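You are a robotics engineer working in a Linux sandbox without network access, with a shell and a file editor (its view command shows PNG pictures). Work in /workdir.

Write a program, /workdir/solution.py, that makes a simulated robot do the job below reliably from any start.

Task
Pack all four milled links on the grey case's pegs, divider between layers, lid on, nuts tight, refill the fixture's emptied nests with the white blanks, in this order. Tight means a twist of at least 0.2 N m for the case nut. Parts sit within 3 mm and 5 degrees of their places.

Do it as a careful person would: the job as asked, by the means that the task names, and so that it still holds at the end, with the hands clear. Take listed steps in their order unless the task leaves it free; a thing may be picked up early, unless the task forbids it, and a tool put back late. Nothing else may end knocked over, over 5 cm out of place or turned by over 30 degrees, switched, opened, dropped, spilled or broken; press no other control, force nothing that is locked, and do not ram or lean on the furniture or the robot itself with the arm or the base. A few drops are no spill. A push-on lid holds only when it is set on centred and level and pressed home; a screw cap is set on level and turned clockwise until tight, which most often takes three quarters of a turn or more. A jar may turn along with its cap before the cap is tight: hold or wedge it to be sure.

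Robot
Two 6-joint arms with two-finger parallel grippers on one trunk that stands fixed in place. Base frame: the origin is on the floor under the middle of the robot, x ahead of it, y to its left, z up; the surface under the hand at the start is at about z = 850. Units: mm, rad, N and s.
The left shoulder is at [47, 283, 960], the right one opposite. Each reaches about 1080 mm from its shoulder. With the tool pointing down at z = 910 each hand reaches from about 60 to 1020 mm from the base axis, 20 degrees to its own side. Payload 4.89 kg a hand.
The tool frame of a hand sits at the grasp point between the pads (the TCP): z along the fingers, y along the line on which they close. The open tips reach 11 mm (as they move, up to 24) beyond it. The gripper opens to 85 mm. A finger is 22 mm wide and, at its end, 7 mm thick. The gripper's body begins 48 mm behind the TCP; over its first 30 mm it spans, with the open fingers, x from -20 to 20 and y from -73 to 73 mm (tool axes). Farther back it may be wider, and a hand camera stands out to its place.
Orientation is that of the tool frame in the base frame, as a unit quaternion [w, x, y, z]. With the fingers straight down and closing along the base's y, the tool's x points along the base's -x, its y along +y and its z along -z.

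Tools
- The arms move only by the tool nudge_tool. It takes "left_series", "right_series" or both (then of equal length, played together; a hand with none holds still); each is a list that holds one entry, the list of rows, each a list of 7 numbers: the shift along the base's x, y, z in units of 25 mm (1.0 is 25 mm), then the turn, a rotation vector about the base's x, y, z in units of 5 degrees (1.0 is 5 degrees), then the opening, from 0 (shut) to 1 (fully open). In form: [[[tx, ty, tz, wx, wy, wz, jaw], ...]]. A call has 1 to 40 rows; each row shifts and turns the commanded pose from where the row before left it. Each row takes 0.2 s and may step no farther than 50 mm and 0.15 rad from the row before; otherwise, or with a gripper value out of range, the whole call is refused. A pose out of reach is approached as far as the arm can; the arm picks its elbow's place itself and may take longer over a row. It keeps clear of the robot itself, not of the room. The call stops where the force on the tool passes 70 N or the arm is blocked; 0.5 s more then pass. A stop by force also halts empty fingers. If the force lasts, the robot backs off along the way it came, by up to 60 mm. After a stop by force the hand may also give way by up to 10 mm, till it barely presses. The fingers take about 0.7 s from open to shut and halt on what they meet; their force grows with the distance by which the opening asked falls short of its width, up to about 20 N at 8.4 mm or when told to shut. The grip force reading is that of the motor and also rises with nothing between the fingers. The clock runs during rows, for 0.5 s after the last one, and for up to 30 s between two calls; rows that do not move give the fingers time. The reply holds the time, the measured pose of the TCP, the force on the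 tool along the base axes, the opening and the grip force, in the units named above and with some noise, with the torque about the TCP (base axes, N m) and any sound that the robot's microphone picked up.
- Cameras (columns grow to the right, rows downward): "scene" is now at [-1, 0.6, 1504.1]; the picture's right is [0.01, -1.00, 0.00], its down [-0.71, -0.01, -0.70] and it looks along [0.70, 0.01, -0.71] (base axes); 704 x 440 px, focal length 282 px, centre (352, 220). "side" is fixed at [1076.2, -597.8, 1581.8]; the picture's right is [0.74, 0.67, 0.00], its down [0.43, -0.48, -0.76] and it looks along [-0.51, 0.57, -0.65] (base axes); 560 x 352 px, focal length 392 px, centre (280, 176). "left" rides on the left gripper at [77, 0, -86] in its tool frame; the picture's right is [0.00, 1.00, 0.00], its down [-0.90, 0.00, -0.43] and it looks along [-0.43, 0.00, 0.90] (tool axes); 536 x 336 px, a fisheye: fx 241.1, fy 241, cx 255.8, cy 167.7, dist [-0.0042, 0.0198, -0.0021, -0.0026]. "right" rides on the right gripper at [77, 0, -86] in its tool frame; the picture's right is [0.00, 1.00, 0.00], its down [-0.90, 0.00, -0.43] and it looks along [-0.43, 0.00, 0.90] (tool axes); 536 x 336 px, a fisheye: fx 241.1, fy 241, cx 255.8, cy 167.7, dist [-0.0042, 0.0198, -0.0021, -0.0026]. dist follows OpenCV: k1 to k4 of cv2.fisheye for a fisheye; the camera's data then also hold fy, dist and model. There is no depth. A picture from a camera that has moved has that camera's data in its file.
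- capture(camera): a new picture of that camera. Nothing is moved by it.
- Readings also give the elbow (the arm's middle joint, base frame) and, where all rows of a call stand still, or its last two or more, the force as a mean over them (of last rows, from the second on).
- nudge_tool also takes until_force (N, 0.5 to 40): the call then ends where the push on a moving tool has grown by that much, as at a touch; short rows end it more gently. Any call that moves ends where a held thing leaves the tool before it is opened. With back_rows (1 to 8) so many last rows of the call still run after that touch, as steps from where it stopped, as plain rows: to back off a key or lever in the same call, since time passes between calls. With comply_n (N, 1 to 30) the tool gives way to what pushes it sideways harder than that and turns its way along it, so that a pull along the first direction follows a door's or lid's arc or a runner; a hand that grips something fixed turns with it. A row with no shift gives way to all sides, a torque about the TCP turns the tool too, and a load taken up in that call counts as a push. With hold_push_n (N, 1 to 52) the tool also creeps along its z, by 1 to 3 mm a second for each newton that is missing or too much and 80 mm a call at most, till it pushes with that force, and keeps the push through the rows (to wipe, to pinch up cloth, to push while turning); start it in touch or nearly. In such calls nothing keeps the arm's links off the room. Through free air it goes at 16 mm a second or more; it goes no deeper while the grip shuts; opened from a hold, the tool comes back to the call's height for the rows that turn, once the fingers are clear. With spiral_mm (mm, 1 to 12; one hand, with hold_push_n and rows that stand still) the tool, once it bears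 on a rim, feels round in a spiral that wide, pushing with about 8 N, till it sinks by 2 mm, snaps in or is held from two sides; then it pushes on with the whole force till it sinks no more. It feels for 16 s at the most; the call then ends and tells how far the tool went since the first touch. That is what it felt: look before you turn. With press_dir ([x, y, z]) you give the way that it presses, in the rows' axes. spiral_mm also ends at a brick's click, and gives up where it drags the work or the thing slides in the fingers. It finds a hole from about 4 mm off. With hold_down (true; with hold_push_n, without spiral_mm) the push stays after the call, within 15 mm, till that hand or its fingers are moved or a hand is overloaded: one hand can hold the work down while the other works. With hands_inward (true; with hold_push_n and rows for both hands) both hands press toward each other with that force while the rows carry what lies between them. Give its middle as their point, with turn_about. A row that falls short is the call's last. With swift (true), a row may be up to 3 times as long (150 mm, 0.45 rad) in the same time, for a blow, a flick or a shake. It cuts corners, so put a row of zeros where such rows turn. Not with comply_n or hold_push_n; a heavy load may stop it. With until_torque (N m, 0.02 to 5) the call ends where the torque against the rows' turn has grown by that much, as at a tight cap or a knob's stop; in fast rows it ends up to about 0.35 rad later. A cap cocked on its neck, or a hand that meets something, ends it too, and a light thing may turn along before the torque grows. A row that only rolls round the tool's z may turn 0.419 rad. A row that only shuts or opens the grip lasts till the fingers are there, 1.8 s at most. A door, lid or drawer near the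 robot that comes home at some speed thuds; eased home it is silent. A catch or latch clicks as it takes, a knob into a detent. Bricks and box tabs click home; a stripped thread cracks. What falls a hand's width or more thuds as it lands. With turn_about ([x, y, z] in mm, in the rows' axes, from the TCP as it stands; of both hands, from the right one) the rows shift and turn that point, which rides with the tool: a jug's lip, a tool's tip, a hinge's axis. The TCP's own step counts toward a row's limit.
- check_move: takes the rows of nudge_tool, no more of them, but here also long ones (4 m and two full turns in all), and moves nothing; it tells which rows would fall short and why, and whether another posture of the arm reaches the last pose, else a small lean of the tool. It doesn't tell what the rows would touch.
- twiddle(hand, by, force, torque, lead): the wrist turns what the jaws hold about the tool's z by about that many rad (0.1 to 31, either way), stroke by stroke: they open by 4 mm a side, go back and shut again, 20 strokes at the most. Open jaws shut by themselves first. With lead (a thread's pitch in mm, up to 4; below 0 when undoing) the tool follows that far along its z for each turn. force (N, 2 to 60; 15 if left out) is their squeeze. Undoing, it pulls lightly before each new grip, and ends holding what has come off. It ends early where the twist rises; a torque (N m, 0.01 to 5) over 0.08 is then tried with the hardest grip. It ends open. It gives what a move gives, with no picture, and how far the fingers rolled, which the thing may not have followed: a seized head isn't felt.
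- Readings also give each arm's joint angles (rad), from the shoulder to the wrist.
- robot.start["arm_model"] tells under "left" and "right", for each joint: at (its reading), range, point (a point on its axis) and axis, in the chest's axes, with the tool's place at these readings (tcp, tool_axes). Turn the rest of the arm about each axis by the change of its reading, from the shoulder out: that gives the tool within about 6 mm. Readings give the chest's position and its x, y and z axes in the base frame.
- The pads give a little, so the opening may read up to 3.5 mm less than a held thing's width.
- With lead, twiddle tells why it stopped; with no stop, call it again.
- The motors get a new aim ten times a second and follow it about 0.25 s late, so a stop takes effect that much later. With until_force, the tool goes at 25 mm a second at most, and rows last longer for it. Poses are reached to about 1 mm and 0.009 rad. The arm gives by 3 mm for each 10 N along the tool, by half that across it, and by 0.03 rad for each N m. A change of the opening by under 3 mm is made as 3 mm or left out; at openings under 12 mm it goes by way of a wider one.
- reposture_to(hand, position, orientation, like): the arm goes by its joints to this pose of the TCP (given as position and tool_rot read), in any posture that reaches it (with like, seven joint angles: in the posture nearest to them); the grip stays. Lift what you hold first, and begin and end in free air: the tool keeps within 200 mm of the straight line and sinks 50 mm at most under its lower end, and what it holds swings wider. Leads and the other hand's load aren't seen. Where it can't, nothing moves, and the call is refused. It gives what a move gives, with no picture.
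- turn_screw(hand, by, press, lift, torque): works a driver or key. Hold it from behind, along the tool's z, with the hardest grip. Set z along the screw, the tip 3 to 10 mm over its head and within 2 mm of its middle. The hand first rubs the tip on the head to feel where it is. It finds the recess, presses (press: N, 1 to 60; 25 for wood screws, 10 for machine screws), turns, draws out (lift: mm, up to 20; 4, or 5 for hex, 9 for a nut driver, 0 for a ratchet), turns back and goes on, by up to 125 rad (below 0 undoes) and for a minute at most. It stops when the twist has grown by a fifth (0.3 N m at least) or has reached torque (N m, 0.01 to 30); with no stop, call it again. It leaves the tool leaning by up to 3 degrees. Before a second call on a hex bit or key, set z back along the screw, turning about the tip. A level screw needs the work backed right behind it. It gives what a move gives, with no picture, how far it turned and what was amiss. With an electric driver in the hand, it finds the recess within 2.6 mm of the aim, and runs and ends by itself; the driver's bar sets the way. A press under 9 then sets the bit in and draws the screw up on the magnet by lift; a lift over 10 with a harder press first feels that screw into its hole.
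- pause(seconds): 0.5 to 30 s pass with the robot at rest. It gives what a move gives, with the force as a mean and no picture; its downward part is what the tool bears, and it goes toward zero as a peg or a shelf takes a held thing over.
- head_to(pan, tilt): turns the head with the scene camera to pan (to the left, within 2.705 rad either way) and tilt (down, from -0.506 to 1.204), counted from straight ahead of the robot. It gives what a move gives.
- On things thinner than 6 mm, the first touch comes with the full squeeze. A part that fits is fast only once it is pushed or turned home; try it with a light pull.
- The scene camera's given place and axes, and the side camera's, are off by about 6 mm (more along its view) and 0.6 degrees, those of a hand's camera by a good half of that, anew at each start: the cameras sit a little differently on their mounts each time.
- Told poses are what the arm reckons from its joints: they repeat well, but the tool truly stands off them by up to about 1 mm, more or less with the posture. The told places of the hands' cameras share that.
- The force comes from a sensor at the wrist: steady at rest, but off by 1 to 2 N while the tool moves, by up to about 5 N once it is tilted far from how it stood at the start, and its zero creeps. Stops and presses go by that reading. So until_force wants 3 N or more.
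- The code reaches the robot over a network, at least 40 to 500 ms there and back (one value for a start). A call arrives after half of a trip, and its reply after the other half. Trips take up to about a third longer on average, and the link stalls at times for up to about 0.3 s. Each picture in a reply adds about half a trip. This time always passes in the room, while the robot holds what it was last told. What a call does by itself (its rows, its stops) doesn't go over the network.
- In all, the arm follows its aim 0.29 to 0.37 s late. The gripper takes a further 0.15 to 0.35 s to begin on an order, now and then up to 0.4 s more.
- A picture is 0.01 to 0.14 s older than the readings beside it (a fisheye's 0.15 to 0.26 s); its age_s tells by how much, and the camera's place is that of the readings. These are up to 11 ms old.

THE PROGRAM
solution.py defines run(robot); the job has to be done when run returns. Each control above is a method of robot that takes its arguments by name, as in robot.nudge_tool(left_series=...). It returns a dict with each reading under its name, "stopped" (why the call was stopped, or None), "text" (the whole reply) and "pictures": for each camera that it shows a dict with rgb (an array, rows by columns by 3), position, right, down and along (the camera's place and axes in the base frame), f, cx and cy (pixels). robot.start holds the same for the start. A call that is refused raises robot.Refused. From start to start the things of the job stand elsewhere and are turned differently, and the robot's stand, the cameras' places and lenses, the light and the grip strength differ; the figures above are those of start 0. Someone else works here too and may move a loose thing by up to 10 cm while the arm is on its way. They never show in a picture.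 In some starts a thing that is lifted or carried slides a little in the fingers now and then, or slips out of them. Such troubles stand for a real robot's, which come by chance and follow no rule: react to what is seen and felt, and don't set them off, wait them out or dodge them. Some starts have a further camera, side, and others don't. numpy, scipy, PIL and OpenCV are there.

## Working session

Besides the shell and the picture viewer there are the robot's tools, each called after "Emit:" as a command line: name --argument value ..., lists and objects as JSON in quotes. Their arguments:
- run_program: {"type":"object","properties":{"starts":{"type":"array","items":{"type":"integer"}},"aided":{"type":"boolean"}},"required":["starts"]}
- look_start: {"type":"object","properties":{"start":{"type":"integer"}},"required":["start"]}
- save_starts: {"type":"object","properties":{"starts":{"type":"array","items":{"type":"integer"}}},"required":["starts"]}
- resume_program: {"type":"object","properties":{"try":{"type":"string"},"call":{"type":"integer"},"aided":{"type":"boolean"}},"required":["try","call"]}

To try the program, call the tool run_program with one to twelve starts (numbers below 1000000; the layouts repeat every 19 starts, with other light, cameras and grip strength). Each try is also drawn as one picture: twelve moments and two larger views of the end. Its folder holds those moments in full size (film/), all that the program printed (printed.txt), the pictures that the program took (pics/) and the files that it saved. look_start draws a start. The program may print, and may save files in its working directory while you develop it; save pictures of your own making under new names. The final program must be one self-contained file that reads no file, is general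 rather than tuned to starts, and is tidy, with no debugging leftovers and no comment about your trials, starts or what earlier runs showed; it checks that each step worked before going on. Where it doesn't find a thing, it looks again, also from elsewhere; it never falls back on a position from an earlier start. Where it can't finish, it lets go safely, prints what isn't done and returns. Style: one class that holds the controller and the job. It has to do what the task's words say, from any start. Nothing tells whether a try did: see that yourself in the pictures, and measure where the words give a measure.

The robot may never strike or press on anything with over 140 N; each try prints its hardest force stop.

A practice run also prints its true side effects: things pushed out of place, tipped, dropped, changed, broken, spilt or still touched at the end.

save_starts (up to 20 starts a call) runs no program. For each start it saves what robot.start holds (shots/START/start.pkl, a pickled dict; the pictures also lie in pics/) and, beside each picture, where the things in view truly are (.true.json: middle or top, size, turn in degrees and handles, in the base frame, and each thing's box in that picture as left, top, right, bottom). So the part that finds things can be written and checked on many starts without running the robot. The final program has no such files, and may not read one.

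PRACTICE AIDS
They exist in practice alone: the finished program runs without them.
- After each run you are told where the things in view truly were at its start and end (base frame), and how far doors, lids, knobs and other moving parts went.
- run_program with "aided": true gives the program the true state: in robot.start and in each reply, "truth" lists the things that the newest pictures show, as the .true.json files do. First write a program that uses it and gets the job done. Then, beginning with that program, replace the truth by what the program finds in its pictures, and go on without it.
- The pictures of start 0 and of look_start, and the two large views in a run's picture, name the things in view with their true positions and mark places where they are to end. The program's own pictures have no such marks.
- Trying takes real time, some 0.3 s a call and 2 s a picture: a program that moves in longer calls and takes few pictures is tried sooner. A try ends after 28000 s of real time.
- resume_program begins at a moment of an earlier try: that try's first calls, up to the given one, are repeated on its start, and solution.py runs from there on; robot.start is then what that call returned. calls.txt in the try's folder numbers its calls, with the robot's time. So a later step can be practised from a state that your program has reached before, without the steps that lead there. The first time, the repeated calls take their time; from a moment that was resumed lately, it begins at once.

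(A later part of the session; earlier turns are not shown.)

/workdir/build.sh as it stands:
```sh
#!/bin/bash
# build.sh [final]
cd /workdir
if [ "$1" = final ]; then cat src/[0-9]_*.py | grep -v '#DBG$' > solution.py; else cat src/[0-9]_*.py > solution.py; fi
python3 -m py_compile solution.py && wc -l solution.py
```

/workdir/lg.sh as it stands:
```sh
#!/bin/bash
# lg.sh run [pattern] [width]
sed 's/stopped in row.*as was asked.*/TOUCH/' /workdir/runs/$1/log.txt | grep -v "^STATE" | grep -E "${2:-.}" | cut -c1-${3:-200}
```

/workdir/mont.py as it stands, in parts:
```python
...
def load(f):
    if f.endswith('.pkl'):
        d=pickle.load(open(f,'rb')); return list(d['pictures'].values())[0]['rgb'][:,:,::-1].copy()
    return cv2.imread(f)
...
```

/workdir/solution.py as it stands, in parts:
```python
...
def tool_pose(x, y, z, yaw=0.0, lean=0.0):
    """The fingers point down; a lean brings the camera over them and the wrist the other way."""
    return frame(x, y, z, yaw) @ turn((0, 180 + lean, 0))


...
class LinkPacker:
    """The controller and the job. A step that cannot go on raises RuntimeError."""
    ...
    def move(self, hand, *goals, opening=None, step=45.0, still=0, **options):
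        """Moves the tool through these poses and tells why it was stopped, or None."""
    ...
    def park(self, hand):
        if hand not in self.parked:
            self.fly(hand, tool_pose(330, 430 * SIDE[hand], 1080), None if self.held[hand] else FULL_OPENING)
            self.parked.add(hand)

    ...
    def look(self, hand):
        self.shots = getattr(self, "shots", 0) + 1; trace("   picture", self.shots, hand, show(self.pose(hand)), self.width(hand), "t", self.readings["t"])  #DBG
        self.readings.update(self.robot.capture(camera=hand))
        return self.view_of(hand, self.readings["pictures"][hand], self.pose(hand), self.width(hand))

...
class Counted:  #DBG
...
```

```bash
cd /workdir && ./lg.sh 016_start44 . 200 | tail -32; echo; ./lg.sh 016_start51 "move|SETBACK|=====|picture" 220 | tail -50
```

```text
  calibration view <divider (629.6 178.4 850.4 y-89.90 t1.02) sup 0.97 hol 0.00 seen 1.00 dbt 0.08>
   picture 37 left (605.6 178.2 976.1 y-0.00 t0.26) 85.3 t 174.0
  calibration view <divider (625.4 188.5 852.4 y-89.99 t0.89) sup 0.98 hol 0.00 seen 1.00 dbt 0.10>
   picture 38 left (656.6 308.8 957.3 y-0.00 t24.96) 85.3 t 177.7
  calibration view <divider (626.4 189.0 851.6 y-89.89 t0.36) sup 0.98 hol 0.00 seen 0.89 dbt 0.15>
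   picture 39 right (690.1 -379.8 1079.8 y-0.10 t9.98) 85.3 t 185.4
  sightings
   picture 40 left (760.6 31.8 1080.3 y90.26 t25.58) 85.3 t 193.3
  sightings
   picture 41 left (490.5 0.1 1080.2 y0.24 t9.98) 85.3 t 197.8
  sightings <divider (625.5 187.8 852.3 y-89.99 t0.03) sup 1.00 hol 0.00 seen 0.51 dbt 0.55>
   picture 42 left (829.7 -10.0 1070.8 y90.05 t34.97) 85.3 t 202.1
  sightings
   picture 43 left (830.1 172.8 1078.8 y89.84 t25.32) 85.3 t 205.1
  sightings <divider (615.2 185.8 851.6 y-89.62 t0.04) sup 0.94 hol 0.00 seen 0.80 dbt 0.41>
   picture 44 right (670.0 -180.4 1079.8 y0.01 t10.10) 85.3 t 213.0
  sightings
   picture 45 right (419.4 -450.0 1079.3 y0.01 t10.10) 85.3 t 216.8
  sightings
   picture 46 left (420.0 420.1 1079.9 y-0.11 t10.10) 85.3 t 221.3
  sightings
   picture 47 right (299.3 -149.8 1079.5 y0.12 t9.76) 85.3 t 226.7
  sightings
   picture 48 left (299.6 150.3 1079.6 y0.33 t9.98) 85.3 t 232.8
  sightings
  sightings <lid (613.1 -176.5 850.3 y-89.33 t0.03) sup 1.00 hol 1.00 seen 1.00 dbt 0.22> <lid (751.4 -128.6 862.3 y-90.06 t0.04) sup 0.59 hol 0.19 seen 1.00 dbt 0.22> <lid (678.7 -38.4 852.4 y-0.99 t
   picture 49 left (589.2 -176.8 976.2 y-0.11 t0.23) 85.3 t 242.6
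  calibration view <lid (616.5 -168.5 852.3 y-89.33 t0.29) sup 0.99 hol 1.00 seen 1.00 dbt 0.10>
   picture 50 left (647.4 -48.4 956.6 y-0.16 t24.82) 85.3 t 246.4
  calibration view <lid (617.7 -168.7 851.6 y-89.26 t0.39) sup 0.98 hol 0.97 seen 0.93 dbt 0.15>
   move left (649.2 -288.7 956.1 y-0.00 t25.00) -> (477.8 -288.3 976.8 y0.27 t24.71) [-0.2, -0.9, 1.6] 85.3 
!!!!! STOPPED the left arm did not reach its goal

   move left (627.5 -156.2 896.1 y89.90 t25.48) -> (627.6 -156.4 901.6 y90.04 t25.50) [0.4, -0.4, 0.2] 31.7 TOUCH
   picture 37 left (627.4 -156.4 960.1 y90.04 t25.50) 85.1 t 300.4
===== lid None 300.4 call 155
   picture 38 right (481.8 -350.6 951.3 y35.91 t25.46) 85.1 t 310.2
   picture 39 right (482.5 -351.7 908.9 y35.91 t25.46) 85.1 t 313.8
   picture 40 right (394.8 -306.0 951.2 y37.10 t25.73) 85.1 t 318.1
   picture 41 right (395.0 -306.3 908.5 y37.10 t25.73) 85.1 t 321.7
   picture 42 right (655.5 -239.9 950.2 y-90.13 t25.42) 60.2 t 336.3
   move right (655.2 -180.2 916.0 y-90.08 t26.26) -> (655.5 -180.2 921.6 y-90.20 t26.17) [0.2, -0.7, -0.7] 60.2 TOUCH
   picture 43 right (655.4 -180.0 951.1 y-90.12 t26.15) 85.1 t 347.9
===== nut None 347.9 call 181
   picture 44 right (493.3 -190.4 944.6 y0.11 t0.23) 85.1 t 353.0
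   picture 45 right (492.5 -189.7 907.9 y30.27 t0.32) 85.1 t 356.0
   picture 46 right (737.2 -210.7 953.8 y-89.59 t0.26) 25.6 t 369.9
   move right (737.8 -175.3 925.5 y-90.04 t0.20) -> (738.0 -175.2 935.6 y-90.16 t0.16) [-0.3, -0.2, 0.0] 25.6 TOUCH
   move right (737.8 -175.4 925.7 y-90.00 t0.23) -> (737.8 -175.3 935.1 y-89.84 t0.26) [0.6, -0.5, -0.7] 25.6 TOUCH
   move right (738.5 -175.4 925.6 y-90.00 t0.23) -> (738.4 -175.2 935.8 y-90.00 t0.26) [0.1, -0.4, 0.5] 25.6 TOUCH
   move right (737.0 -175.3 925.5 y-90.00 t0.23) -> (737.1 -175.0 930.9 y-90.00 t0.11) [0.7, -0.8, 0.4] 25.6 TOUCH
   picture 47 right (737.1 -175.0 954.6 y-90.00 t0.11) 85.1 t 396.7
   move left (597.8 -124.1 916.9 y89.94 t42.01) -> (597.4 -124.1 922.0 y89.97 t42.02) [0.3, -0.2, 1.6] 0.0 TOUCH
   move left (598.2 -53.9 1002.0 y89.88 t42.53) -> (598.9 -53.9 996.7 y89.73 t42.02) [0.5, -0.1, 0.4] 0.0 
   picture 48 right (737.7 -174.8 955.0 y-90.08 t0.16) 85.1 t 499.3
===== nut None 499.3 call 249
   picture 49 left (515.9 -139.7 949.3 y0.46 t0.23) 85.1 t 509.6
   picture 50 left (515.9 -139.9 908.5 y0.46 t0.23) 85.1 t 512.9
   picture 51 left (575.0 -140.1 954.0 y90.16 t0.23) 25.3 t 525.4
   move left (574.9 -175.3 924.6 y90.00 t0.20) -> (574.7 -175.7 935.2 y90.00 t0.11) [-0.1, -0.1, -0.3] 25.3 TOUCH
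   move left (574.9 -175.1 924.5 y90.04 t0.32) -> (574.6 -174.9 935.1 y90.32 t0.49) [0.1, 0.4, 0.0] 25.3 TOUCH
   move left (575.7 -175.2 924.3 y89.92 t0.18) -> (575.4 -175.2 935.9 y89.68 t0.00) [-1.0, 0.6, -0.1] 25.3 TOUCH
   move left (574.1 -175.3 924.5 y89.96 t0.32) -> (574.3 -175.3 930.6 y89.92 t0.58) [0.8, -0.2, 0.4] 25.3 TOUCH
   picture 52 left (574.5 -175.3 954.3 y89.92 t0.70) 85.1 t 556.0
   move right (714.4 -225.0 917.2 y-89.99 t42.09) -> (715.2 -224.7 921.8 y-89.95 t42.35) [0.1, -0.2, 0.1] 0.0 TOUCH
   move right (715.5 -294.9 1001.8 y-90.07 t42.36) -> (715.1 -295.8 997.1 y-90.07 t42.36) [-0.6, -0.3, -0.6] 0.0 
   picture 53 left (574.9 -173.4 955.1 y90.16 t0.16) 84.8 t 652.0
===== blank None 652.0 call 320
   picture 54 left (491.0 220.2 953.7 y8.80 t25.72) 84.8 t 657.1
   picture 55 left (492.0 220.7 908.8 y8.80 t25.72) 84.8 t 660.4
   picture 56 left (717.0 -48.1 993.7 y89.94 t25.58) 31.7 t 674.6
   move left (806.2 -49.0 950.7 y89.79 t25.29) -> (806.4 -48.9 956.1 y89.65 t25.16) [-0.1, -0.2, 1.8] 31.7 TOUCH
   picture 57 left (806.2 -48.6 993.9 y89.65 t25.16) 85.1 t 689.2
===== blank None 689.2 call 341
   picture 58 left (508.1 104.3 953.0 y16.43 t25.60) 85.1 t 694.3
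   picture 59 left (509.3 103.3 909.1 y16.43 t25.60) 85.1 t 697.6
   picture 60 left (716.2 288.2 994.0 y-89.78 t25.89) 31.7 t 712.1
   move left (805.7 288.8 993.7 y-90.14 t25.56) -> (804.6 282.2 994.3 y-90.57 t25.42) [1.9, 0.4, 0.2] 31.7 
   move left (804.6 282.2 983.1 y-90.57 t25.42) -> (805.6 285.7 983.0 y-90.49 t25.24) [1.6, 0.1, 0.3] 31.7 
   move left (805.8 289.0 951.1 y-90.11 t25.52) -> (806.5 289.5 968.1 y-90.02 t25.24) [0.9, -2.6, 0.4] 31.7 TOUCH
   move left (805.6 288.8 951.1 y-90.11 t25.56) -> (806.0 288.9 956.1 y-90.02 t25.56) [1.6, 0.4, 2.0] 31.7 TOUCH
   picture 61 left (804.7 287.3 992.1 y-90.41 t25.58) 85.1 t 739.8
   move left (330.0 430.0 1080.0 y-0.00 t0.00) -> (762.6 278.4 984.7 y-84.56 t23.90) [1.7, -0.1, 1.0] 85.1 stopped in row 3 (left hand): the arm was blocked (forearm on something outside); the commanded pose is now the m
```

View /workdir/runs/016_start51/film.png

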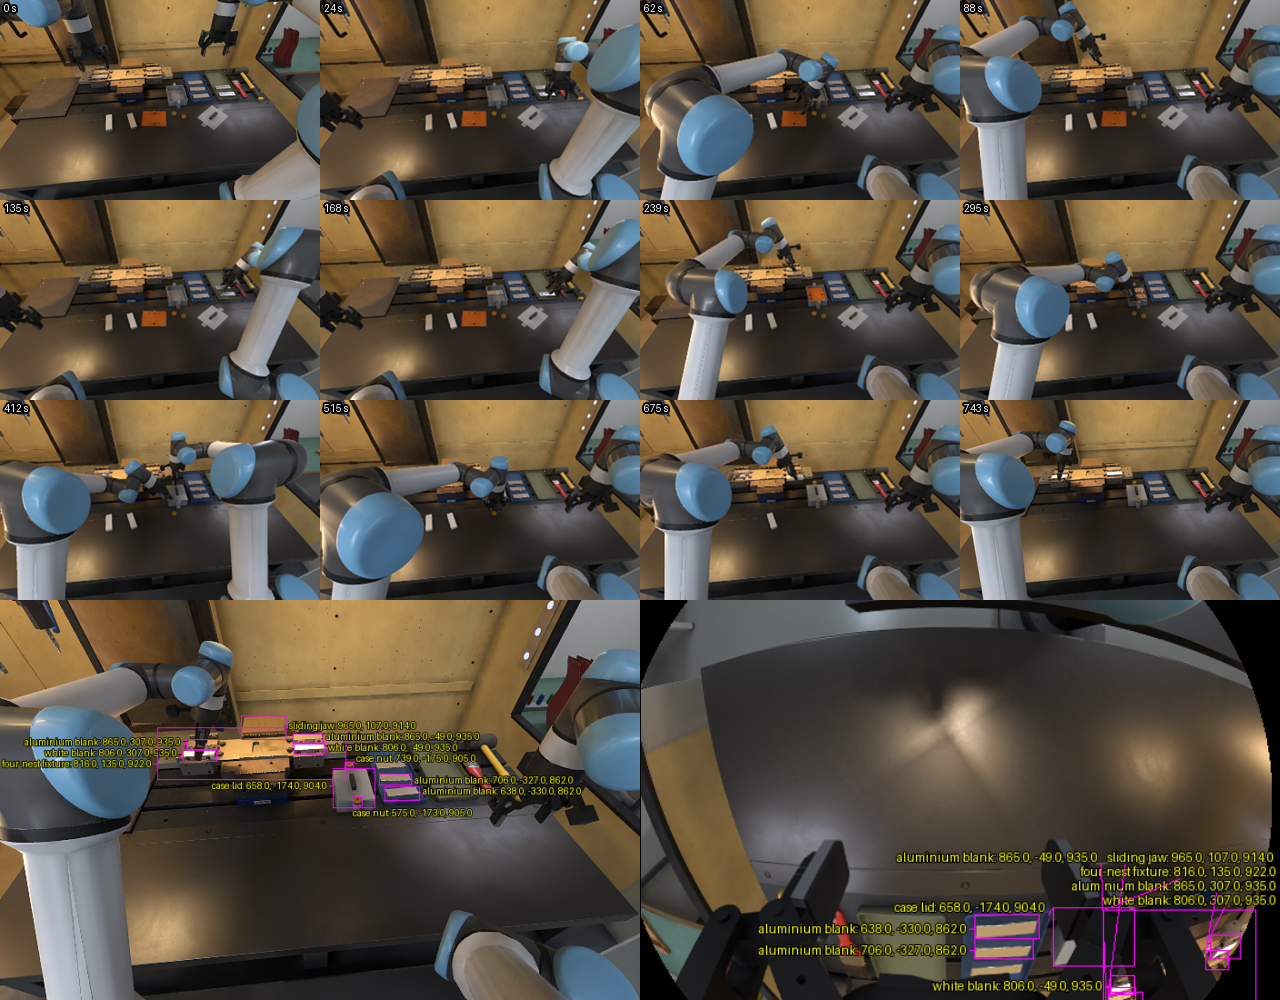

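```bash
cd /workdir && sed -n '/===== link right nest/,/===== lid/p' runs/016_start51/log.txt | grep -v STATE | cut -c1-330; echo; ./lg.sh 016_start44 . 200 | head -80
```

```text
===== link right nest 229.8 call 118
   picture 32 left (805.9 -48.4 999.3 y89.73 t25.66) 85.1 t 238.5
  near <right nest (805.8 -49.2 927.6 y-0.03 t0.04) sup 0.89 hol 0.89 seen 0.94 dbt 0.06>
  grip left link (805.8 -48.8 956.0 y89.97 t25.53) short 0.6 width 31.7 41.8 [-0.4, -0.6, 0.4]
   picture 33 left (684.1 -149.2 958.8 y90.16 t25.32) 31.7 t 251.7
  held <link (683.2 -149.3 930.3 y90.12 t1.76) sup 1.00 hol 1.00 seen 0.65 dbt 0.32> change [ 0.66  0.89 -0.21  0.98 -1.16  0.06] [np.float64(1.0), np.float64(0.99), np.float64(1.0), np.float64(1.0), np.float64(0.98), np.float64(1.0), np.float64(1.0), np.float64(0.69), np.float64(1.0), np.float64(1.0), np.float64(0.68), np.float
  held level <link (683.5 -149.5 930.6 y90.17 t0.37) sup 1.00 hol 1.00 seen 0.67 dbt 0.08> change [ 0.49  0.63  0.05  0.01 -0.07  0.12]
  near <case (654.9 -175.0 850.5 y-0.00 t0.03) sup 0.98 hol 0.00 seen 0.69 dbt 0.07>
  divider in case <divider (655.6 -174.9 869.9 y-0.24 t0.01) sup 1.00 hol 0.00 seen 0.65 dbt 0.10> [ 0.73  0.13 19.4  -0.02 -0.03 -0.23]
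  seat (684.6 -175.0 872.9 y89.76 t0.01)
   settle 0 0.21
   move left (685.3 -174.6 895.9 y89.71 t25.70) -> (685.2 -174.6 901.2 y89.48 t25.66) [0.3, 0.3, 0.8] 31.7 stopped in row 4 (left hand): the force on the tool changed by as much as was asked; the commanded pose now lies on the row's line, as far along as th
  probe 0 0 short 0.08 off [-0.05 -0.04] [0.3, 0.3, 0.8] [-0.08, -0.03, 0.01]
   picture 34 left (685.3 -174.7 958.9 y89.48 t25.66) 85.1 t 263.7
  near <case (655.0 -175.0 850.3 y-0.10 t0.02) sup 0.96 hol 0.00 seen 0.86 dbt 0.06>
  divider in case <divider (655.7 -174.9 869.8 y-0.08 t0.02) sup 0.80 hol 0.00 seen 0.86 dbt 0.10> [ 0.67  0.07 19.48 -0.02 -0.02  0.02]
  placed <link (684.8 -175.0 873.2 y89.31 t0.40) sup 1.00 hol 1.00 seen 1.00 dbt 0.31> [-0.1  -0.18  0.36  0.28 -0.3  -0.61]
===== link left nest 263.7 call 136
   picture 35 left (806.9 288.0 1000.6 y-89.80 t25.15) 85.1 t 271.1
  near <left nest (805.9 306.8 927.6 y0.03 t0.08) sup 0.92 hol 0.98 seen 0.95 dbt 0.07>
  grip left link (806.0 288.4 956.0 y-89.97 t25.58) short 0.7 width 31.7 41.6 [1.3, 0.9, 1.4]
   picture 36 left (627.1 -131.0 959.3 y89.90 t25.42) 31.7 t 287.2
  held <link (626.3 -149.8 930.4 y89.77 t1.24) sup 0.98 hol 1.00 seen 0.78 dbt 0.26> change [ 0.21  0.72 -0.71  0.82 -1.09  0.05] [np.float64(0.98), np.float64(0.98), np.float64(0.98), np.float64(0.98), np.float64(0.98), np.float64(0.98), np.float64(0.98), np.float64(0.73), np.float64(0.98), np.float64(0.75), np.float64(0.69), n
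  held level <link (626.6 -149.9 930.8 y89.82 t0.11) sup 0.99 hol 1.00 seen 0.79 dbt 0.08> change [ 0.12  0.46 -0.34  0.   -0.05  0.11]
  near <case (654.9 -175.1 850.5 y-0.13 t0.02) sup 0.98 hol 0.00 seen 0.79 dbt 0.07>
  divider in case <divider (655.8 -175.3 869.6 y-0.23 t0.04) sup 0.82 hol 0.00 seen 0.75 dbt 0.12> [ 0.97 -0.18 19.08 -0.02 -0.01 -0.1 ]
  seat (626.8 -175.2 872.6 y89.77 t0.04)
   settle 1 0.46
   move left (627.5 -156.2 896.1 y89.90 t25.48) -> (627.6 -156.4 901.6 y90.04 t25.50) [0.4, -0.4, 0.2] 31.7 stopped in row 4 (left hand): the force on the tool changed by as much as was asked; the commanded pose now lies on the row's line, as far along as th
  probe 0 0 short 0.49 off [ 0.19 -0.14] [0.4, -0.4, 0.2] [0.08, 0.03, -0.03]
   picture 37 left (627.4 -156.4 960.1 y90.04 t25.50) 85.1 t 300.4
  near <case (654.8 -175.1 850.3 y-0.12 t0.05) sup 0.98 hol 0.00 seen 0.91 dbt 0.06>
  divider in case <divider (655.8 -175.3 869.6 y-0.08 t0.05) sup 0.61 hol 0.00 seen 0.89 dbt 0.11> [ 1.04 -0.14 19.3  -0.02 -0.    0.04]
  placed <link (627.1 -175.3 872.8 y89.98 t1.25) sup 1.00 hol 1.00 seen 1.00 dbt 0.34> [-0.06 -0.33  0.14  0.51 -1.16  0.05]
===== lid None 300.4 call 155

   picture 1 right (489.6 -199.5 1078.9 y0.03 t9.99) 85.3 t 5.1
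   picture 2 left (490.1 199.3 1079.2 y-0.23 t9.76) 85.3 t 10.8
  sightings <lid (608.7 -181.2 850.5 y-88.73 t0.02) sup 1.00 hol 1.00 seen 1.00 dbt 0.22> <lid (678.7 -38.4 852.4 y-0.99 t0.02) sup 0.74 hol 1.00 seen 0.39 dbt 2.29>
   picture 3 right (584.6 -181.5 976.3 y0.11 t0.00) 85.3 t 17.8
  calibration view <lid (609.1 -180.8 849.9 y-88.94 t0.39) sup 1.00 hol 1.00 seen 1.00 dbt 0.11>
   picture 4 right (641.4 -61.5 954.5 y-0.42 t25.07) 85.3 t 21.6
  calibration view <lid (610.7 -180.5 852.6 y-88.91 t0.17) sup 0.99 hol 1.00 seen 0.93 dbt 0.12>
   picture 5 right (641.9 -300.9 957.8 y-0.05 t25.07) 85.3 t 25.6
  calibration view <lid (608.6 -180.5 850.9 y-88.91 t0.43) sup 0.97 hol 0.91 seen 0.93 dbt 0.15>
   picture 6 right (614.4 -144.4 943.6 y79.84 t27.79) 85.3 t 30.8
  calibration view <lid (617.1 -180.5 851.9 y-88.91 t0.43) sup 0.99 hol 1.00 seen 1.00 dbt 0.10>
   picture 7 right (647.9 -180.4 1061.8 y0.25 t25.07) 85.3 t 36.1
  calibration view <lid (609.3 -181.8 851.3 y-88.86 t0.09) sup 0.99 hol 1.00 seen 1.00 dbt 0.13>
   picture 8 right (615.9 -218.3 943.9 y-80.08 t27.92) 85.3 t 40.1
  calibration view <lid (608.1 -173.4 851.7 y-88.87 t0.09) sup 0.98 hol 1.00 seen 1.00 dbt 0.10>
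calibrate right lid [ 3.28  3.07  1.97 -0.16  0.34  0.51  4.24  4.67 -0.2  -0.47] (613.3 -176.2 849.7 y-89.41 t0.00) miss80 0.651
  sightings <divider (625.5 187.9 853.4 y-89.74 t0.10) sup 0.98 hol 0.00 seen 1.00 dbt 0.30>
   picture 9 left (602.1 187.6 979.4 y0.23 t0.26) 85.3 t 49.0
  calibration view <divider (625.3 188.6 852.5 y-90.03 t0.64) sup 0.97 hol 0.00 seen 1.00 dbt 0.11>
   picture 10 left (657.1 308.5 956.9 y0.22 t25.07) 85.3 t 51.8
  calibration view <divider (626.8 188.8 851.1 y-89.98 t0.73) sup 0.98 hol 0.00 seen 0.89 dbt 0.15>
   picture 11 left (658.2 68.2 955.5 y-0.36 t25.07) 85.3 t 55.8
  calibration view <divider (626.0 188.3 850.3 y-90.05 t0.59) sup 1.00 hol 0.00 seen 0.90 dbt 0.15>
   picture 12 left (632.3 152.3 942.6 y-80.03 t28.18) 85.3 t 60.6
  calibration view <divider (629.4 178.2 850.4 y-89.92 t1.07) sup 0.98 hol 0.00 seen 1.00 dbt 0.08>
   picture 13 left (604.6 178.5 976.4 y-0.23 t0.26) 85.3 t 65.7
  calibration view <divider (625.2 188.3 852.4 y-89.93 t0.60) sup 0.97 hol 0.00 seen 1.00 dbt 0.11>
   picture 14 left (656.0 308.7 957.1 y0.22 t24.82) 85.3 t 69.4
  calibration view <divider (626.6 188.6 851.5 y-89.81 t0.45) sup 0.98 hol 0.00 seen 0.89 dbt 0.15>
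   picture 15 left (658.2 68.7 956.1 y0.14 t25.18) 85.3 t 73.4
  calibration view <divider (625.8 188.4 850.2 y-90.00 t0.67) sup 1.00 hol 0.00 seen 0.89 dbt 0.16>
   picture 16 left (631.7 151.8 942.6 y-79.98 t28.18) 85.3 t 78.4
  calibration view <divider (629.5 178.2 850.2 y-89.89 t0.96) sup 0.98 hol 0.00 seen 1.00 dbt 0.08>
   picture 17 left (606.0 178.7 976.2 y-0.23 t0.16) 85.3 t 83.6
  calibration view <divider (625.2 188.5 852.1 y-90.07 t0.61) sup 0.97 hol 0.00 seen 1.00 dbt 0.11>
   picture 18 left (656.6 308.3 956.7 y-0.22 t24.82) 85.3 t 87.2
  calibration view <divider (626.7 188.6 851.1 y-89.87 t0.75) sup 0.98 hol 0.00 seen 0.88 dbt 0.17>
   picture 19 left (658.4 68.0 956.0 y-0.22 t24.82) 85.3 t 91.3
  calibration view <divider (626.1 188.9 849.7 y-89.98 t0.48) sup 1.00 hol 0.00 seen 0.90 dbt 0.15>
   picture 20 left (632.6 153.0 942.4 y-79.79 t27.99) 85.3 t 96.2
  calibration view <divider (629.4 178.3 850.4 y-89.87 t0.65) sup 0.97 hol 0.00 seen 1.00 dbt 0.08>
   picture 21 left (604.9 178.9 976.3 y-0.00 t0.00) 85.3 t 101.4
  calibration view <divider (625.4 188.6 852.5 y-90.04 t0.53) sup 0.97 hol 0.00 seen 1.00 dbt 0.11>
   picture 22 left (657.4 308.7 956.9 y-0.00 t25.07) 85.3 t 105.1
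  calibration view <divider (626.7 188.7 850.8 y-89.92 t0.43) sup 0.98 hol 0.00 seen 0.89 dbt 0.16>
   picture 23 right (490.0 -199.8 1079.6 y-0.22 t10.21) 85.3 t 112.5
  sightings
   picture 24 left (490.2 200.2 1079.1 y0.01 t9.87) 85.3 t 118.6
  sightings <divider (625.2 188.1 853.5 y-89.82 t0.10) sup 0.98 hol 0.00 seen 1.00 dbt 0.29>
   picture 25 left (601.6 188.4 979.7 y-0.00 t0.16) 85.3 t 121.4
  calibration view <divider (625.6 188.5 852.3 y-89.90 t0.37) sup 0.97 hol 0.00 seen 1.00 dbt 0.11>
   picture 26 left (657.3 308.9 957.2 y-0.05 t25.07) 85.3 t 124.1
  calibration view <divider (626.5 188.6 851.6 y-89.90 t0.25) sup 0.98 hol 0.00 seen 0.89 dbt 0.16>
   picture 27 left (657.6 68.2 955.6 y-0.09 t25.07) 85.3 t 128.2
  calibration view <divider (625.8 188.2 850.2 y-90.05 t0.58) sup 1.00 hol 0.00 seen 0.90 dbt 0.15>
   picture 28 left (632.8 152.1 942.8 y-79.89 t27.93) 85.3 t 133.2
  calibration view <divider (629.1 178.2 850.4 y-89.87 t0.90) sup 0.97 hol 0.00 seen 1.00 dbt 0.08>
   picture 29 left (605.3 178.9 976.4 y-0.00 t0.23) 85.3 t 138.3
  calibration view <divider (624.9 188.8 852.3 y-89.96 t0.65) sup 0.97 hol 0.00 seen 1.00 dbt 0.10>
   picture 30 left (656.6 309.1 957.2 y-0.09 t25.07) 85.3 t 141.9
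  calibration view <divider (626.4 188.8 850.8 y-89.88 t0.56) sup 0.98 hol 0.00 seen 0.89 dbt 0.15>
   picture 31 left (658.2 68.8 955.6 y-0.11 t25.07) 85.3 t 146.0
  calibration view <divider (625.8 188.7 849.8 y-89.97 t0.77) sup 1.00 hol 0.00 seen 0.90 dbt 0.16>
   picture 32 left (632.1 152.9 942.5 y-79.91 t28.01) 85.3 t 150.9
  calibration view <divider (629.4 178.2 850.3 y-89.87 t1.15) sup 0.97 hol 0.00 seen 1.00 dbt 0.08>
   picture 33 left (605.4 178.0 976.4 y-0.00 t0.41) 85.3 t 156.1
  calibration view <divider (625.1 188.7 852.6 y-90.01 t0.80) sup 0.98 hol 0.00 seen 1.00 dbt 0.11>
   picture 34 left (656.6 308.7 957.5 y-0.00 t24.96) 85.3 t 159.8
  calibration view <divider (626.8 188.5 851.6 y-89.96 t0.48) sup 0.98 hol 0.00 seen 0.89 dbt 0.16>
   picture 35 left (658.1 68.5 955.9 y-0.00 t25.07) 85.3 t 163.8
  calibration view <divider (625.8 188.6 849.6 y-89.97 t0.54) sup 1.00 hol 0.00 seen 0.90 dbt 0.15>
   picture 36 left (632.1 151.9 941.7 y-80.00 t28.26) 85.3 t 168.9
  calibration view <divider (629.6 178.4 850.4 y-89.90 t1.02) sup 0.97 hol 0.00 seen 1.00 dbt 0.08>
   picture 37 left (605.6 178.2 976.1 y-0.00 t0.26) 85.3 t 174.0
  calibration view <divider (625.4 188.5 852.4 y-89.99 t0.89) sup 0.98 hol 0.00 seen 1.00 dbt 0.10>
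   picture 38 left (656.6 308.8 957.3 y-0.00 t24.96) 85.3 t 177.7
  calibration view <divider (626.4 189.0 851.6 y-89.89 t0.36) sup 0.98 hol 0.00 seen 0.89 dbt 0.15>
   picture 39 right (690.1 -379.8 1079.8 y-0.10 t9.98) 85.3 t 185.4
  sightings
   picture 40 left (760.6 31.8 1080.3 y90.26 t25.58) 85.3 t 193.3
```

```bash
cd /workdir && grep -n "SETBACK\|SOUND\|blocked" runs/016_start51/log.txt | cut -c1-300; grep -B12 -A12 "SETBACK" runs/016_start51/log.txt | grep -v STATE | cut -c1-260; for s in 38 39 41 53; do echo $s; grep -n "SETBACK\|SOUND\|blocked" runs/016_start$s/log.txt | cut -c1-200; done; ls shots/13 shots/13/pics | head -20
```

```text
44:   move left (330.0 430.0 1080.0 y-0.00 t0.00) -> (721.8 232.4 1080.2 y-1.15 t8.49) [2.6, -0.9, -0.7] 85.1 stopped in row 4 (left hand): the arm was blocked (forearm on something outside); the commanded pose is now the measured one
45:!!!!! SETBACK the left arm was stopped on its way call 57 None
313:   move left (330.0 430.0 1080.0 y-0.00 t0.00) -> (762.6 278.4 984.7 y-84.56 t23.90) [1.7, -0.1, 1.0] 85.1 stopped in row 3 (left hand): the arm was blocked (forearm on something outside); the commanded pose is now the measured one
  sightings <case (655.5 -175.3 850.9 y-0.06 t0.04) sup 1.00 hol 0.00 seen 1.00 dbt 0.25>
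   picture 17 right (647.6 -174.8 1003.1 y0.02 t9.99) 85.1 t 97.2
  near <case (654.6 -174.7 850.2 y-0.06 t0.01) sup 0.93 hol 0.00 seen 1.00 dbt 0.08>
  sightings <right nest (805.8 -49.5 927.5 y0.01 t0.07) sup 0.91 hol 0.94 seen 1.00 dbt 0.14>
   picture 18 left (805.1 -17.8 1017.3 y89.98 t25.40) 85.1 t 107.4
  near <right nest (805.9 -49.1 927.2 y-0.06 t0.07) sup 0.94 hol 1.00 seen 0.96 dbt 0.07>
   picture 19 left (805.3 206.7 1079.9 y-0.11 t9.87) 85.1 t 111.5
  spots [(array([316.,   0.]), np.float64(0.0)), (array([316., 120.]), np.float64(0.0)), (array([ 316., -120.]), np.float64(0.0))]
===== link None 111.5 call 55
  sightings <link (704.6 -498.7 857.3 y-86.90 t0.00) sup 0.98 hol 0.95 seen 1.00 dbt 0.36> <link (637.5 -498.8 856.8 y87.98 t0.00) sup 0.94 hol 0.82 seen 1.00 dbt 0.34>
   move left (330.0 430.0 1080.0 y-0.00 t0.00) -> (721.8 232.4 1080.2 y-1.15 t8.49) [2.6, -0.9, -0.7] 85.1 stopped in row 4 (left hand): the arm was blocked (forearm on something outside); the commanded pose is now the measured one
!!!!! SETBACK the left arm was stopped on its way call 57 None
  sightings <link (704.6 -498.7 857.3 y-86.90 t0.00) sup 0.98 hol 0.95 seen 1.00 dbt 0.36> <link (637.5 -498.8 856.8 y87.98 t0.00) sup 0.94 hol 0.82 seen 1.00 dbt 0.34>
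   picture 20 right (704.5 -505.0 957.2 y-86.56 t25.42) 85.1 t 124.1
  pick look right False <link (705.7 -499.9 854.4 y-87.10 t0.03) sup 1.00 hol 1.00 seen 1.00 dbt 0.11> <link (638.0 -499.9 854.1 y-91.97 t0.01) sup 1.00 hol 1.00 seen 0.68 dbt 0.15>
   picture 21 right (705.1 -506.4 912.4 y-87.06 t25.50) 85.1 t 127.4
  pick look right True <link (705.8 -500.0 854.2 y-86.90 t0.02) sup 1.00 hol 1.00 seen 1.00 dbt 0.07> <link (637.8 -499.9 853.8 y-92.04 t0.02) sup 1.00 hol 1.00 seen 0.63 dbt 0.18>
  grip right link (706.1 -506.8 882.6 y-86.90 t25.48) short 0.5 width 31.7 41.2 [-0.7, -0.2, 0.1]
   picture 22 right (683.4 -205.6 958.6 y-90.10 t25.58) 31.7 t 141.7
  held <link (683.3 -199.1 930.0 y-89.96 t0.84) sup 0.83 hol 0.78 seen 0.74 dbt 0.31> change [ 0.05 -0.16 -0.54  0.51 -0.86  0.02] [np.float64(0.83), np.float64(0.75), np.float64(0.76), np.float64(0.84), np.float64(0.75), np.float64(0.78), np.float64(0.83), np
  held level <link (683.1 -199.0 930.3 y-89.94 t0.21) sup 0.79 hol 0.82 seen 0.74 dbt 0.08> change [ 0.01 -0.32 -0.16  0.   -0.03  0.05]
  near <case (654.8 -174.8 850.0 y-0.03 t0.02) sup 0.98 hol 0.00 seen 0.70 dbt 0.07>
  seat (683.8 -174.9 854.0 y89.97 t0.02)
   settle 1 0.06
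38
39
41
53
shots/13:
pics
start.pkl

shots/13/pics:
000_left.json
000_left.png
000_left.true.json
000_right.json
000_right.png
000_right.true.json
000_scene.json
000_scene.png
000_scene.true.json
000_side.json
000_side.png
000_side.true.json
```

```bash
cd /workdir && python3 - <<'EOF'
import json,glob
for s in (13,0,3,6):
  for c in ('scene','side'):
    try: J=json.load(open(f'shots/{s}/pics/000_{c}.true.json'))
    except Exception as e: continue
    for t in (J if isinstance(J,list) else J.get('things',J)):
        if 'guard' in t['name']: print(s,c,t)
EOF
sed -n 50,60p runs/016_start51/calls.txt | cut -c1-300; ls runs/016_start51 runs/016_start51/film
```

```text
3 scene {'name': 'spindle guard', 'centre': [806.0, 548.0, 1343.0], 'handles': [[723.0, 530.0, 1332.0]], 'moves': 'turns', 'axis': [0.0, 0.0, -1.0], 'pivot': [820.0, 675.0, 1417.0], 'now': 0.0, 'shut_open': [0.0, 100.0], 'box': [20, 61, 116, 112]}
3 side {'name': 'spindle guard', 'centre': [806.0, 548.0, 1343.0], 'handles': [[723.0, 530.0, 1332.0]], 'moves': 'turns', 'axis': [0.0, 0.0, -1.0], 'pivot': [820.0, 675.0, 1417.0], 'now': 0.0, 'shut_open': [0.0, 100.0]}
6 scene {'name': 'spindle guard', 'centre': [806.0, 698.0, 1343.0], 'handles': [[723.0, 680.0, 1332.0]], 'moves': 'turns', 'axis': [0.0, 0.0, -1.0], 'pivot': [820.0, 825.0, 1417.0], 'now': 0.0, 'shut_open': [0.0, 100.0], 'box': [40, 18, 182, 111]}
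6 side {'name': 'spindle guard', 'centre': [806.0, 698.0, 1343.0], 'handles': [[723.0, 680.0, 1332.0]], 'moves': 'turns', 'axis': [0.0, 0.0, -1.0], 'pivot': [820.0, 825.0, 1417.0], 'now': 0.0, 'shut_open': [0.0, 100.0], 'box': [464, 0, 544, 36]}
50 97.3 s capture
51 103.0 s nudge_tool
52 107.4 s nudge_tool
53 107.5 s capture
54 111.5 s nudge_tool
55 111.7 s capture
56 114.6 s nudge_tool
57 115.6 s nudge_tool
58 120.3 s nudge_tool
59 124.1 s nudge_tool
60 124.3 s capture
runs/016_start51:
calls.txt
film
film.png
log.txt
pics
printed.txt
solution.py
state1.pkl
state10.pkl
state11.pkl
state2.pkl
state3.pkl
state4.pkl
state5.pkl
state6.pkl
state7.pkl
state8.pkl
state9.pkl

runs/016_start51/film:
00_0s.png
01_24s.png
02_62s.png
03_88s.png
04_135s.png
05_168s.png
06_239s.png
07_295s.png
08_412s.png
09_515s.png
10_675s.png
11_743s.png
```

Emit:
look_start --start 13

```text
t: 0.0
left_position: [544.8, 130.8, 1152.8]
left_tool_rot: [0.0, 0.0, 1.0, 0.0]
left_wrist_force: [0.0, 0.0, 0.0]
left_torque: [0.0, 0.0, 0.0]
left_gripper_width: 85.1
left_grasp_force: 0.1
left_joint angles: [0.298, 0.133, 0.0, 1.403, 1.536, 1.571, 0.297]
left_elbow: [112.0, 396.8, 1380.9]
right_position: [547.8, -247.1, 1174.5]
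right_tool_rot: [0.0, -0.001, 1.0, 0.0]
right_wrist_force: [0.0, 0.0, 0.0]
right_torque: [0.0, 0.0, 0.0]
right_gripper_width: 85.1
right_grasp_force: 0.1
right_joint angles: [0.079, 0.021, 0.0, 1.47, 1.491, 1.571, 0.077]
right_elbow: [67.8, -411.9, 1385.1]
chest position: [-0.1, 0.1, 959.9]
chest axes: [[1.0, 0.0, 0.0], [0.0, 1.0, 0.0], [0.0, 0.0, 1.0]]
head pan, tilt: [-0.131, 0.787]
pictures: runs/017_start13/pics/000_scene.png, runs/017_start13/pics/000_right.png, runs/017_start13/pics/000_left.png, runs/017_start13/pics/000_side.png
```

View /workdir/runs/017_start13/pics/000_scene.png

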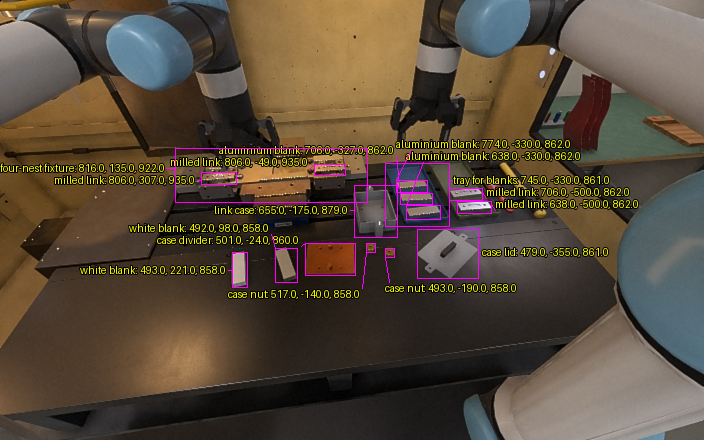

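```bash
cd /workdir && python3 - <<'EOF'
import cv2,numpy as np
a=[cv2.imread(f'runs/016_start51/film/{n}.png') for n in ('03_88s','04_135s','06_239s','11_743s')]
print(a[0].shape)
a=[cv2.resize(i[:260,:420],None,fx=1.5,fy=1.5,interpolation=cv2.INTER_CUBIC) for i in a]
cv2.imwrite('v/a.png',np.vstack([np.hstack(a[:2]),np.hstack(a[2:])]))
import pickle
st=pickle.load(open('shots/13/start.pkl','rb')); print(st['arm_model']['left'])
EOF
ls *.py
```

```text
(400, 640, 3)
{'at': [0.29758, 0.13317, 0.0, 1.40272, 1.53659, 1.57045, 0.29758], 'range': [[-2.96706, 2.96706], [-1.65806, 1.95477], [0.0, 0.0], [0.03491, 2.86234], [-1.15192, 4.76475], [-2.96706, 2.96706], [-3.05433, 3.05433]], 'point': [[60.0, 420.0, 0.0], [19.5, 288.1, 0.0], [19.5, 288.1, 0.0], [111.9, 396.8, 421.2], [486.5, 281.9, 434.9], [449.2, 160.4, 434.9], [544.9, 131.1, 334.9]], 'axis': [[0.0, 0.0, -1.0], [0.2933, 0.956, 0.0], [0.0, 0.0, 0.0], [0.2933, 0.956, 0.0], [-0.2933, -0.956, 0.0], [0.956, -0.2933, 0.0007], [-0.0005, 0.0005, 1.0]], 'slides': [False, False, False, False, False, False, False], 'tcp': [544.9, 131.0, 192.9], 'tool_axes': [[-1.0, 0.0001, -0.0005], [0.0001, 1.0, -0.0005], [0.0005, -0.0005, -1.0]]}
base.py
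crop.py
dev.py
ed.py
exp1.py
exp2.py
exp3.py
exp4.py
geo.py
geo2.py
hz.py
kin.py
lay.py
mont.py
pm.py
res.py
rv.py
solution.py
t1.py
t10.py
t11.py
t12.py
t13.py
t14.py
t15.py
t16.py
t17.py
t18.py
t19.py
t2.py
t20.py
t21.py
t22.py
t3.py
t4.py
t5.py
t6.py
t7.py
t8.py
t9.py
tq.py
vis.py
```

View /workdir/v/a.png

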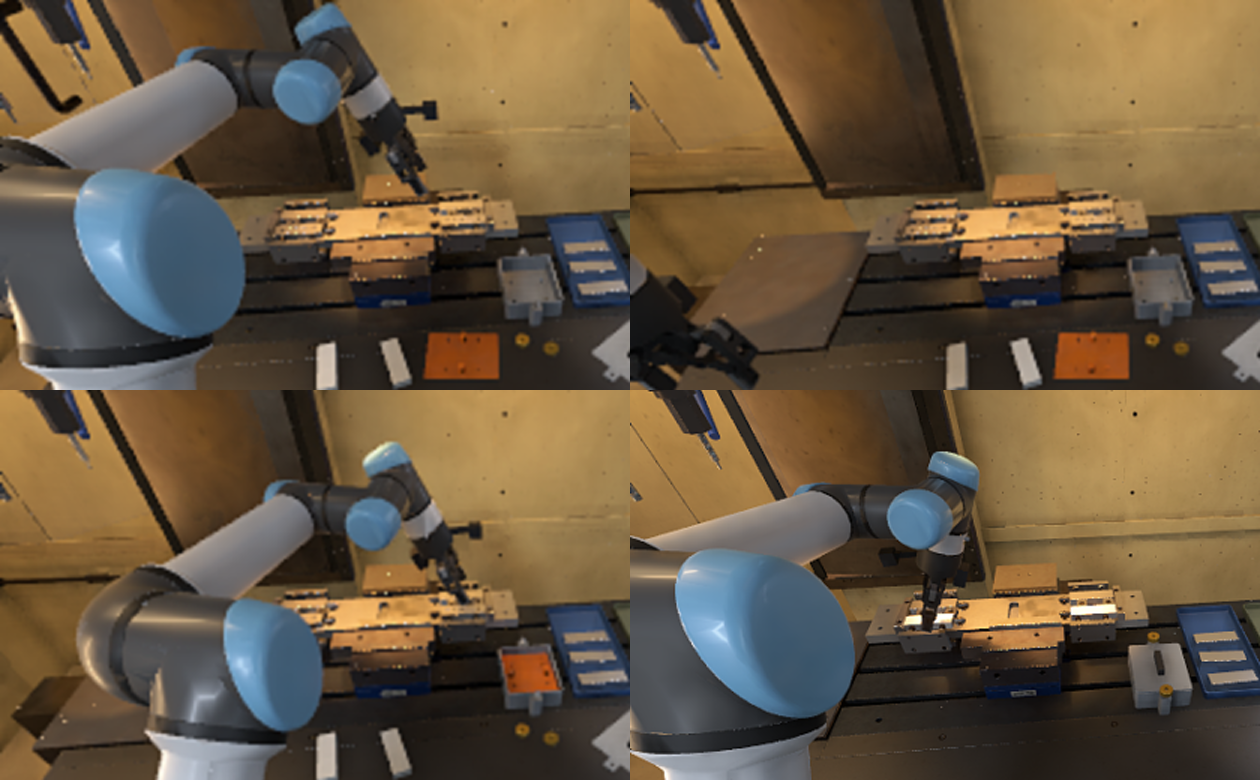

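```bash
cd /workdir && cat kin.py; cat hz.py | head -30; python3 - <<'EOF'
import cv2,numpy as np,glob,json
ims=[]
for f in sorted(glob.glob('shots/*/pics/000_*.true.json')):
    J=json.load(open(f))
    for t in (J if isinstance(J,list) else J.get('things',J)):
        if 'guard' in t['name'] and 'box' in t: print(f,t['box'],t['centre'])
EOF
```

```text
import numpy as np,pickle
from scipy.spatial.transform import Rotation as Rot
from base import *
st=pickle.load(open('shots/0/start.pkl','rb'))
def fk(h,q):
    m=st['arm_model'][h]; R=np.eye(3); t=np.zeros(3); pts=[]
    for i in range(7):
        ax=np.array(m['axis'][i]); p=np.array(m['point'][i])
        pts.append(R@p+t+[0,0,960])
        if i==2: continue
        Ri=Rot.from_rotvec(ax/np.linalg.norm(ax)*(q[i]-m['at'][i])).as_matrix()
        t=R@(p-Ri@p)+t; R=R@Ri
    return R@np.array(m['tcp'])+t+[0,0,960], R@np.array(m['tool_axes']).T, pts
def arm(h,p,R):
    s=1 if h=='left' else -1
    base=np.array([60,420*s,960.]); W=p-242*R[:,2]-base
    d=np.hypot(*W[:2]); a=np.arctan2(W[1],W[0])+s*np.arcsin(133.3/d)
    e=np.array([np.cos(a),np.sin(a),0]); n=np.array([-e[1],e[0],0])
    a5=np.cross(R[:,2],n); a5/=np.linalg.norm(a5)
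    w1=W+s*133.3*n-99.7*a5
    roll=np.degrees(np.arctan2(np.cross(-a5,R[:,0])@(-R[:,2]),-a5@R[:,0]))
    return 817.2-np.linalg.norm(w1),roll,w1+base
if __name__=='__main__':
    for h in('left','right'):
        m=st['arm_model'][h]; P=np.array(m['point']); 
        p,R,_=fk(h,m['at']); print(arm(h,p,R),np.degrees(m['at'][6]),P[4]+[0,0,960], np.linalg.norm(P[3]-P[0]),np.linalg.norm(P[4]-P[3]),np.linalg.norm(P[5]-P[4]))
    for nest in [(806,101),(856,51),(906,1),(856,101),(856,1),(906,151),(806,1),(856,-49),(806,-49)]:
        o=[]
        for h,yaw in(('left',90),('right',-90)):
            o.append([ [int(arm(h,np.array([*nest,z])+0,Rz(yaw)@Ry(t)@DOWN)[0]) for z in (955,1000)] for t in (0,15,25,35,45)])
        print(nest,o)
    print(Rz(90)@Ry(25)@DOWN)
import re,sys,glob
for d in sorted(sum((glob.glob(f'/workdir/runs/{r}_*') for r in sys.argv[1:]),[])):
    out=[]; cur=None
    for l in open(d+'/log.txt').read().replace('\n  -',' -').replace('\n   0',' 0').splitlines():
        if l.startswith('calibrate') and ']' in l: out.append(l.split()[1][0]+':'+' '.join(l[l.index('[')+1:l.index(']')].split()[2:3])+'/'+l[l.index('(')+1:].split()[2])
        m=re.match(r'  grip (\w)\w+ (\w+) .* t([\d.]+)\) short (\S+)',l)
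        if m: cur=dict(n=m[1]+' '+m[2][:3],z=[],p=[]); 
        m=re.match(r'  held (level |again )?<.*change \[(.*)\]',l)
        if m and cur and not cur['p']: cur['z'].append(m[2].split()[2])
        if l.startswith('  probe') and cur: cur['p'].append(l.split()[4])
        if l.startswith('  pushed') and cur: cur['p'][-1]+='p'+l.split()[1]
        if l.startswith('  placed') and cur: out.append(f"{cur['n']} dz {'/'.join(cur['z'])} n{len(cur['p'])} s{cur['p'][-1]}"); cur=None
    print(d.split('_')[-1],' | '.join(out))
shots/1/pics/000_scene.true.json [0, 0, 77, 87] [756.0, 598.0, 1343.0]
shots/1/pics/000_side.true.json [465, 0, 528, 20] [756.0, 598.0, 1343.0]
shots/10/pics/000_left.true.json [414, 338, 498, 415] [706.0, 648.0, 1343.0]
shots/10/pics/000_scene.true.json [21, 0, 153, 105] [706.0, 648.0, 1343.0]
shots/10/pics/000_side.true.json [410, 0, 440, 5] [706.0, 648.0, 1343.0]
shots/11/pics/000_left.true.json [392, 328, 502, 408] [706.0, 648.0, 1343.0]
shots/11/pics/000_scene.true.json [0, 0, 51, 60] [706.0, 648.0, 1343.0]
shots/11/pics/000_side.true.json [397, 0, 455, 15] [706.0, 648.0, 1343.0]
shots/16/pics/000_left.true.json [399, 289, 516, 394] [706.0, 648.0, 1343.0]
shots/16/pics/000_scene.true.json [0, 0, 138, 81] [706.0, 648.0, 1343.0]
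shots/18/pics/000_left.true.json [362, 316, 507, 422] [806.0, 548.0, 1343.0]
shots/18/pics/000_scene.true.json [0, 11, 72, 94] [806.0, 548.0, 1343.0]
shots/18/pics/000_side.true.json [37, 91, 47, 96] [806.0, 548.0, 1343.0]
shots/2/pics/000_left.true.json [435, 300, 513, 396] [706.0, 648.0, 1343.0]
shots/2/pics/000_scene.true.json [3, 20, 152, 97] [706.0, 648.0, 1343.0]
shots/2/pics/000_side.true.json [336, 0, 400, 15] [706.0, 648.0, 1343.0]
shots/3/pics/000_left.true.json [392, 322, 505, 423] [806.0, 548.0, 1343.0]
shots/3/pics/000_scene.true.json [20, 61, 116, 112] [806.0, 548.0, 1343.0]
shots/4/pics/000_left.true.json [375, 309, 509, 412] [756.0, 648.0, 1343.0]
shots/4/pics/000_scene.true.json [21, 36, 138, 103] [756.0, 648.0, 1343.0]
shots/4/pics/000_side.true.json [404, 0, 481, 36] [756.0, 648.0, 1343.0]
shots/5/pics/000_scene.true.json [4, 14, 174, 118] [756.0, 548.0, 1343.0]
shots/5/pics/000_side.true.json [439, 0, 510, 25] [756.0, 548.0, 1343.0]
shots/6/pics/000_left.true.json [396, 354, 490, 422] [806.0, 698.0, 1343.0]
shots/6/pics/000_scene.true.json [40, 18, 182, 111] [806.0, 698.0, 1343.0]
shots/6/pics/000_side.true.json [464, 0, 544, 36] [806.0, 698.0, 1343.0]
```

```bash
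cd /workdir && ./build.sh && cat >> solution.py <<'EOF'

def run(robot):
    P = LinkPacker(Counted(robot))
    P.park("left"); P.park("right")
    P.move("left", tool_pose(250, 600, 1000))
    robot.head_to(pan=0.55, tilt=0.2); robot.capture(camera="scene")
    P.move("right", tool_pose(600, -200, 1150), tool_pose(600, 0, 1200, 90, 0), tool_pose(650, 100, 1250, 90, -70), still=2); P.look("right")
    P.move("right", tool_pose(760, 100, 1150, 90, -90), still=2); P.look("right")
    P.move("right", tool_pose(700, 330, 1120, 90, -110), still=2); P.look("right")
EOF
```

```text
1394 solution.py
```

Emit:
run_program --starts '[13]' --aided true

```text
start 13: the program ran to its end; ended at 22 s after 11 calls; force stops 0; side effects: fixture is still touched; picture: runs/018_start13/film.png
truly, at the start (base frame, mm): milled link middle [806.0, -49.0, 935.0], turned 0.0 degrees; milled link middle [806.0, 307.0, 935.0], turned 0.0 degrees; milled link middle [638.0, -500.0, 862.0], turned -2.0 degrees; milled link middle [706.0, -500.0, 862.0], turned 3.0 degrees; case divider middle [501.0, -24.0, 860.0], turned 84.0 degrees; case lid middle [479.0, -355.0, 861.0], turned 126.0 degrees; case nut middle [493.0, -190.0, 858.0], turned -23.0 degrees; case nut middle [517.0, -140.0, 858.0], turned -18.0 degrees; white blank middle [492.0, 98.0, 858.0], turned 106.0 degrees; white blank middle [493.0, 221.0, 858.0], turned 99.0 degrees; aluminium blank middle [638.0, -330.0, 862.0], turned 2.0 degrees; link case middle [655.0, -175.0, 879.0], turned 0.0 degrees; aluminium blank middle [706.0, -327.0, 862.0], turned -3.0 degrees; four-nest fixture middle [816.0, 135.0, 922.0], turned 0.0 degrees; tray for blanks middle [745.0, -330.0, 861.0], turned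 0.0 degrees; aluminium blank middle [774.0, -330.0, 862.0], turned 1.0 degrees
truly, at the end (base frame, mm): milled link middle [806.0, -49.0, 935.0], turned 0.0 degrees; milled link middle [806.0, 307.0, 935.0], turned 0.0 degrees; milled link middle [638.0, -500.0, 862.0], turned -2.0 degrees; milled link middle [706.0, -500.0, 862.0], turned 3.0 degrees; case divider middle [501.0, -24.0, 860.0], turned 84.0 degrees; case lid middle [479.0, -355.0, 861.0], turned 126.0 degrees; case nut middle [493.0, -190.0, 858.0], turned -23.0 degrees; case nut middle [517.0, -140.0, 858.0], turned -18.0 degrees; white blank middle [492.0, 98.0, 858.0], turned 106.0 degrees; white blank middle [493.0, 221.0, 858.0], turned 99.0 degrees; four-nest fixture middle [816.0, 135.0, 922.0], turned 0.0 degrees; aluminium blank middle [865.0, 307.0, 935.0], turned 0.0 degrees; sliding jaw middle [965.0, 107.0, 914.0], slid to 0.1 (shut -1.0, open 12.0); spindle guard middle [706.0, 498.0, 1343.0], turned to 0.0 degrees (shut 0.0, open 100.0); aluminium blank middle [865.0, -49.0, 935.0], turned 0.0 degrees; spindle middle [770.0, 520.0, 1385.0], turned to 0.0 degrees (shut 0.0, open 360.0)
truly, parts that move: spindle guard turns from 0 (shut) to 100 (open) degrees: 0 at the start, 0 to 0 on the way, 0 at the end; sliding jaw slides from -1 (shut) to 12 (open) mm: 0.1 at the start, 0.1 to 0.1 on the way, 0.1 at the end; spindle turns from 0 (shut) to 360 (open) degrees: 0 at the start, 0 to 0 on the way, 0 at the end
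```

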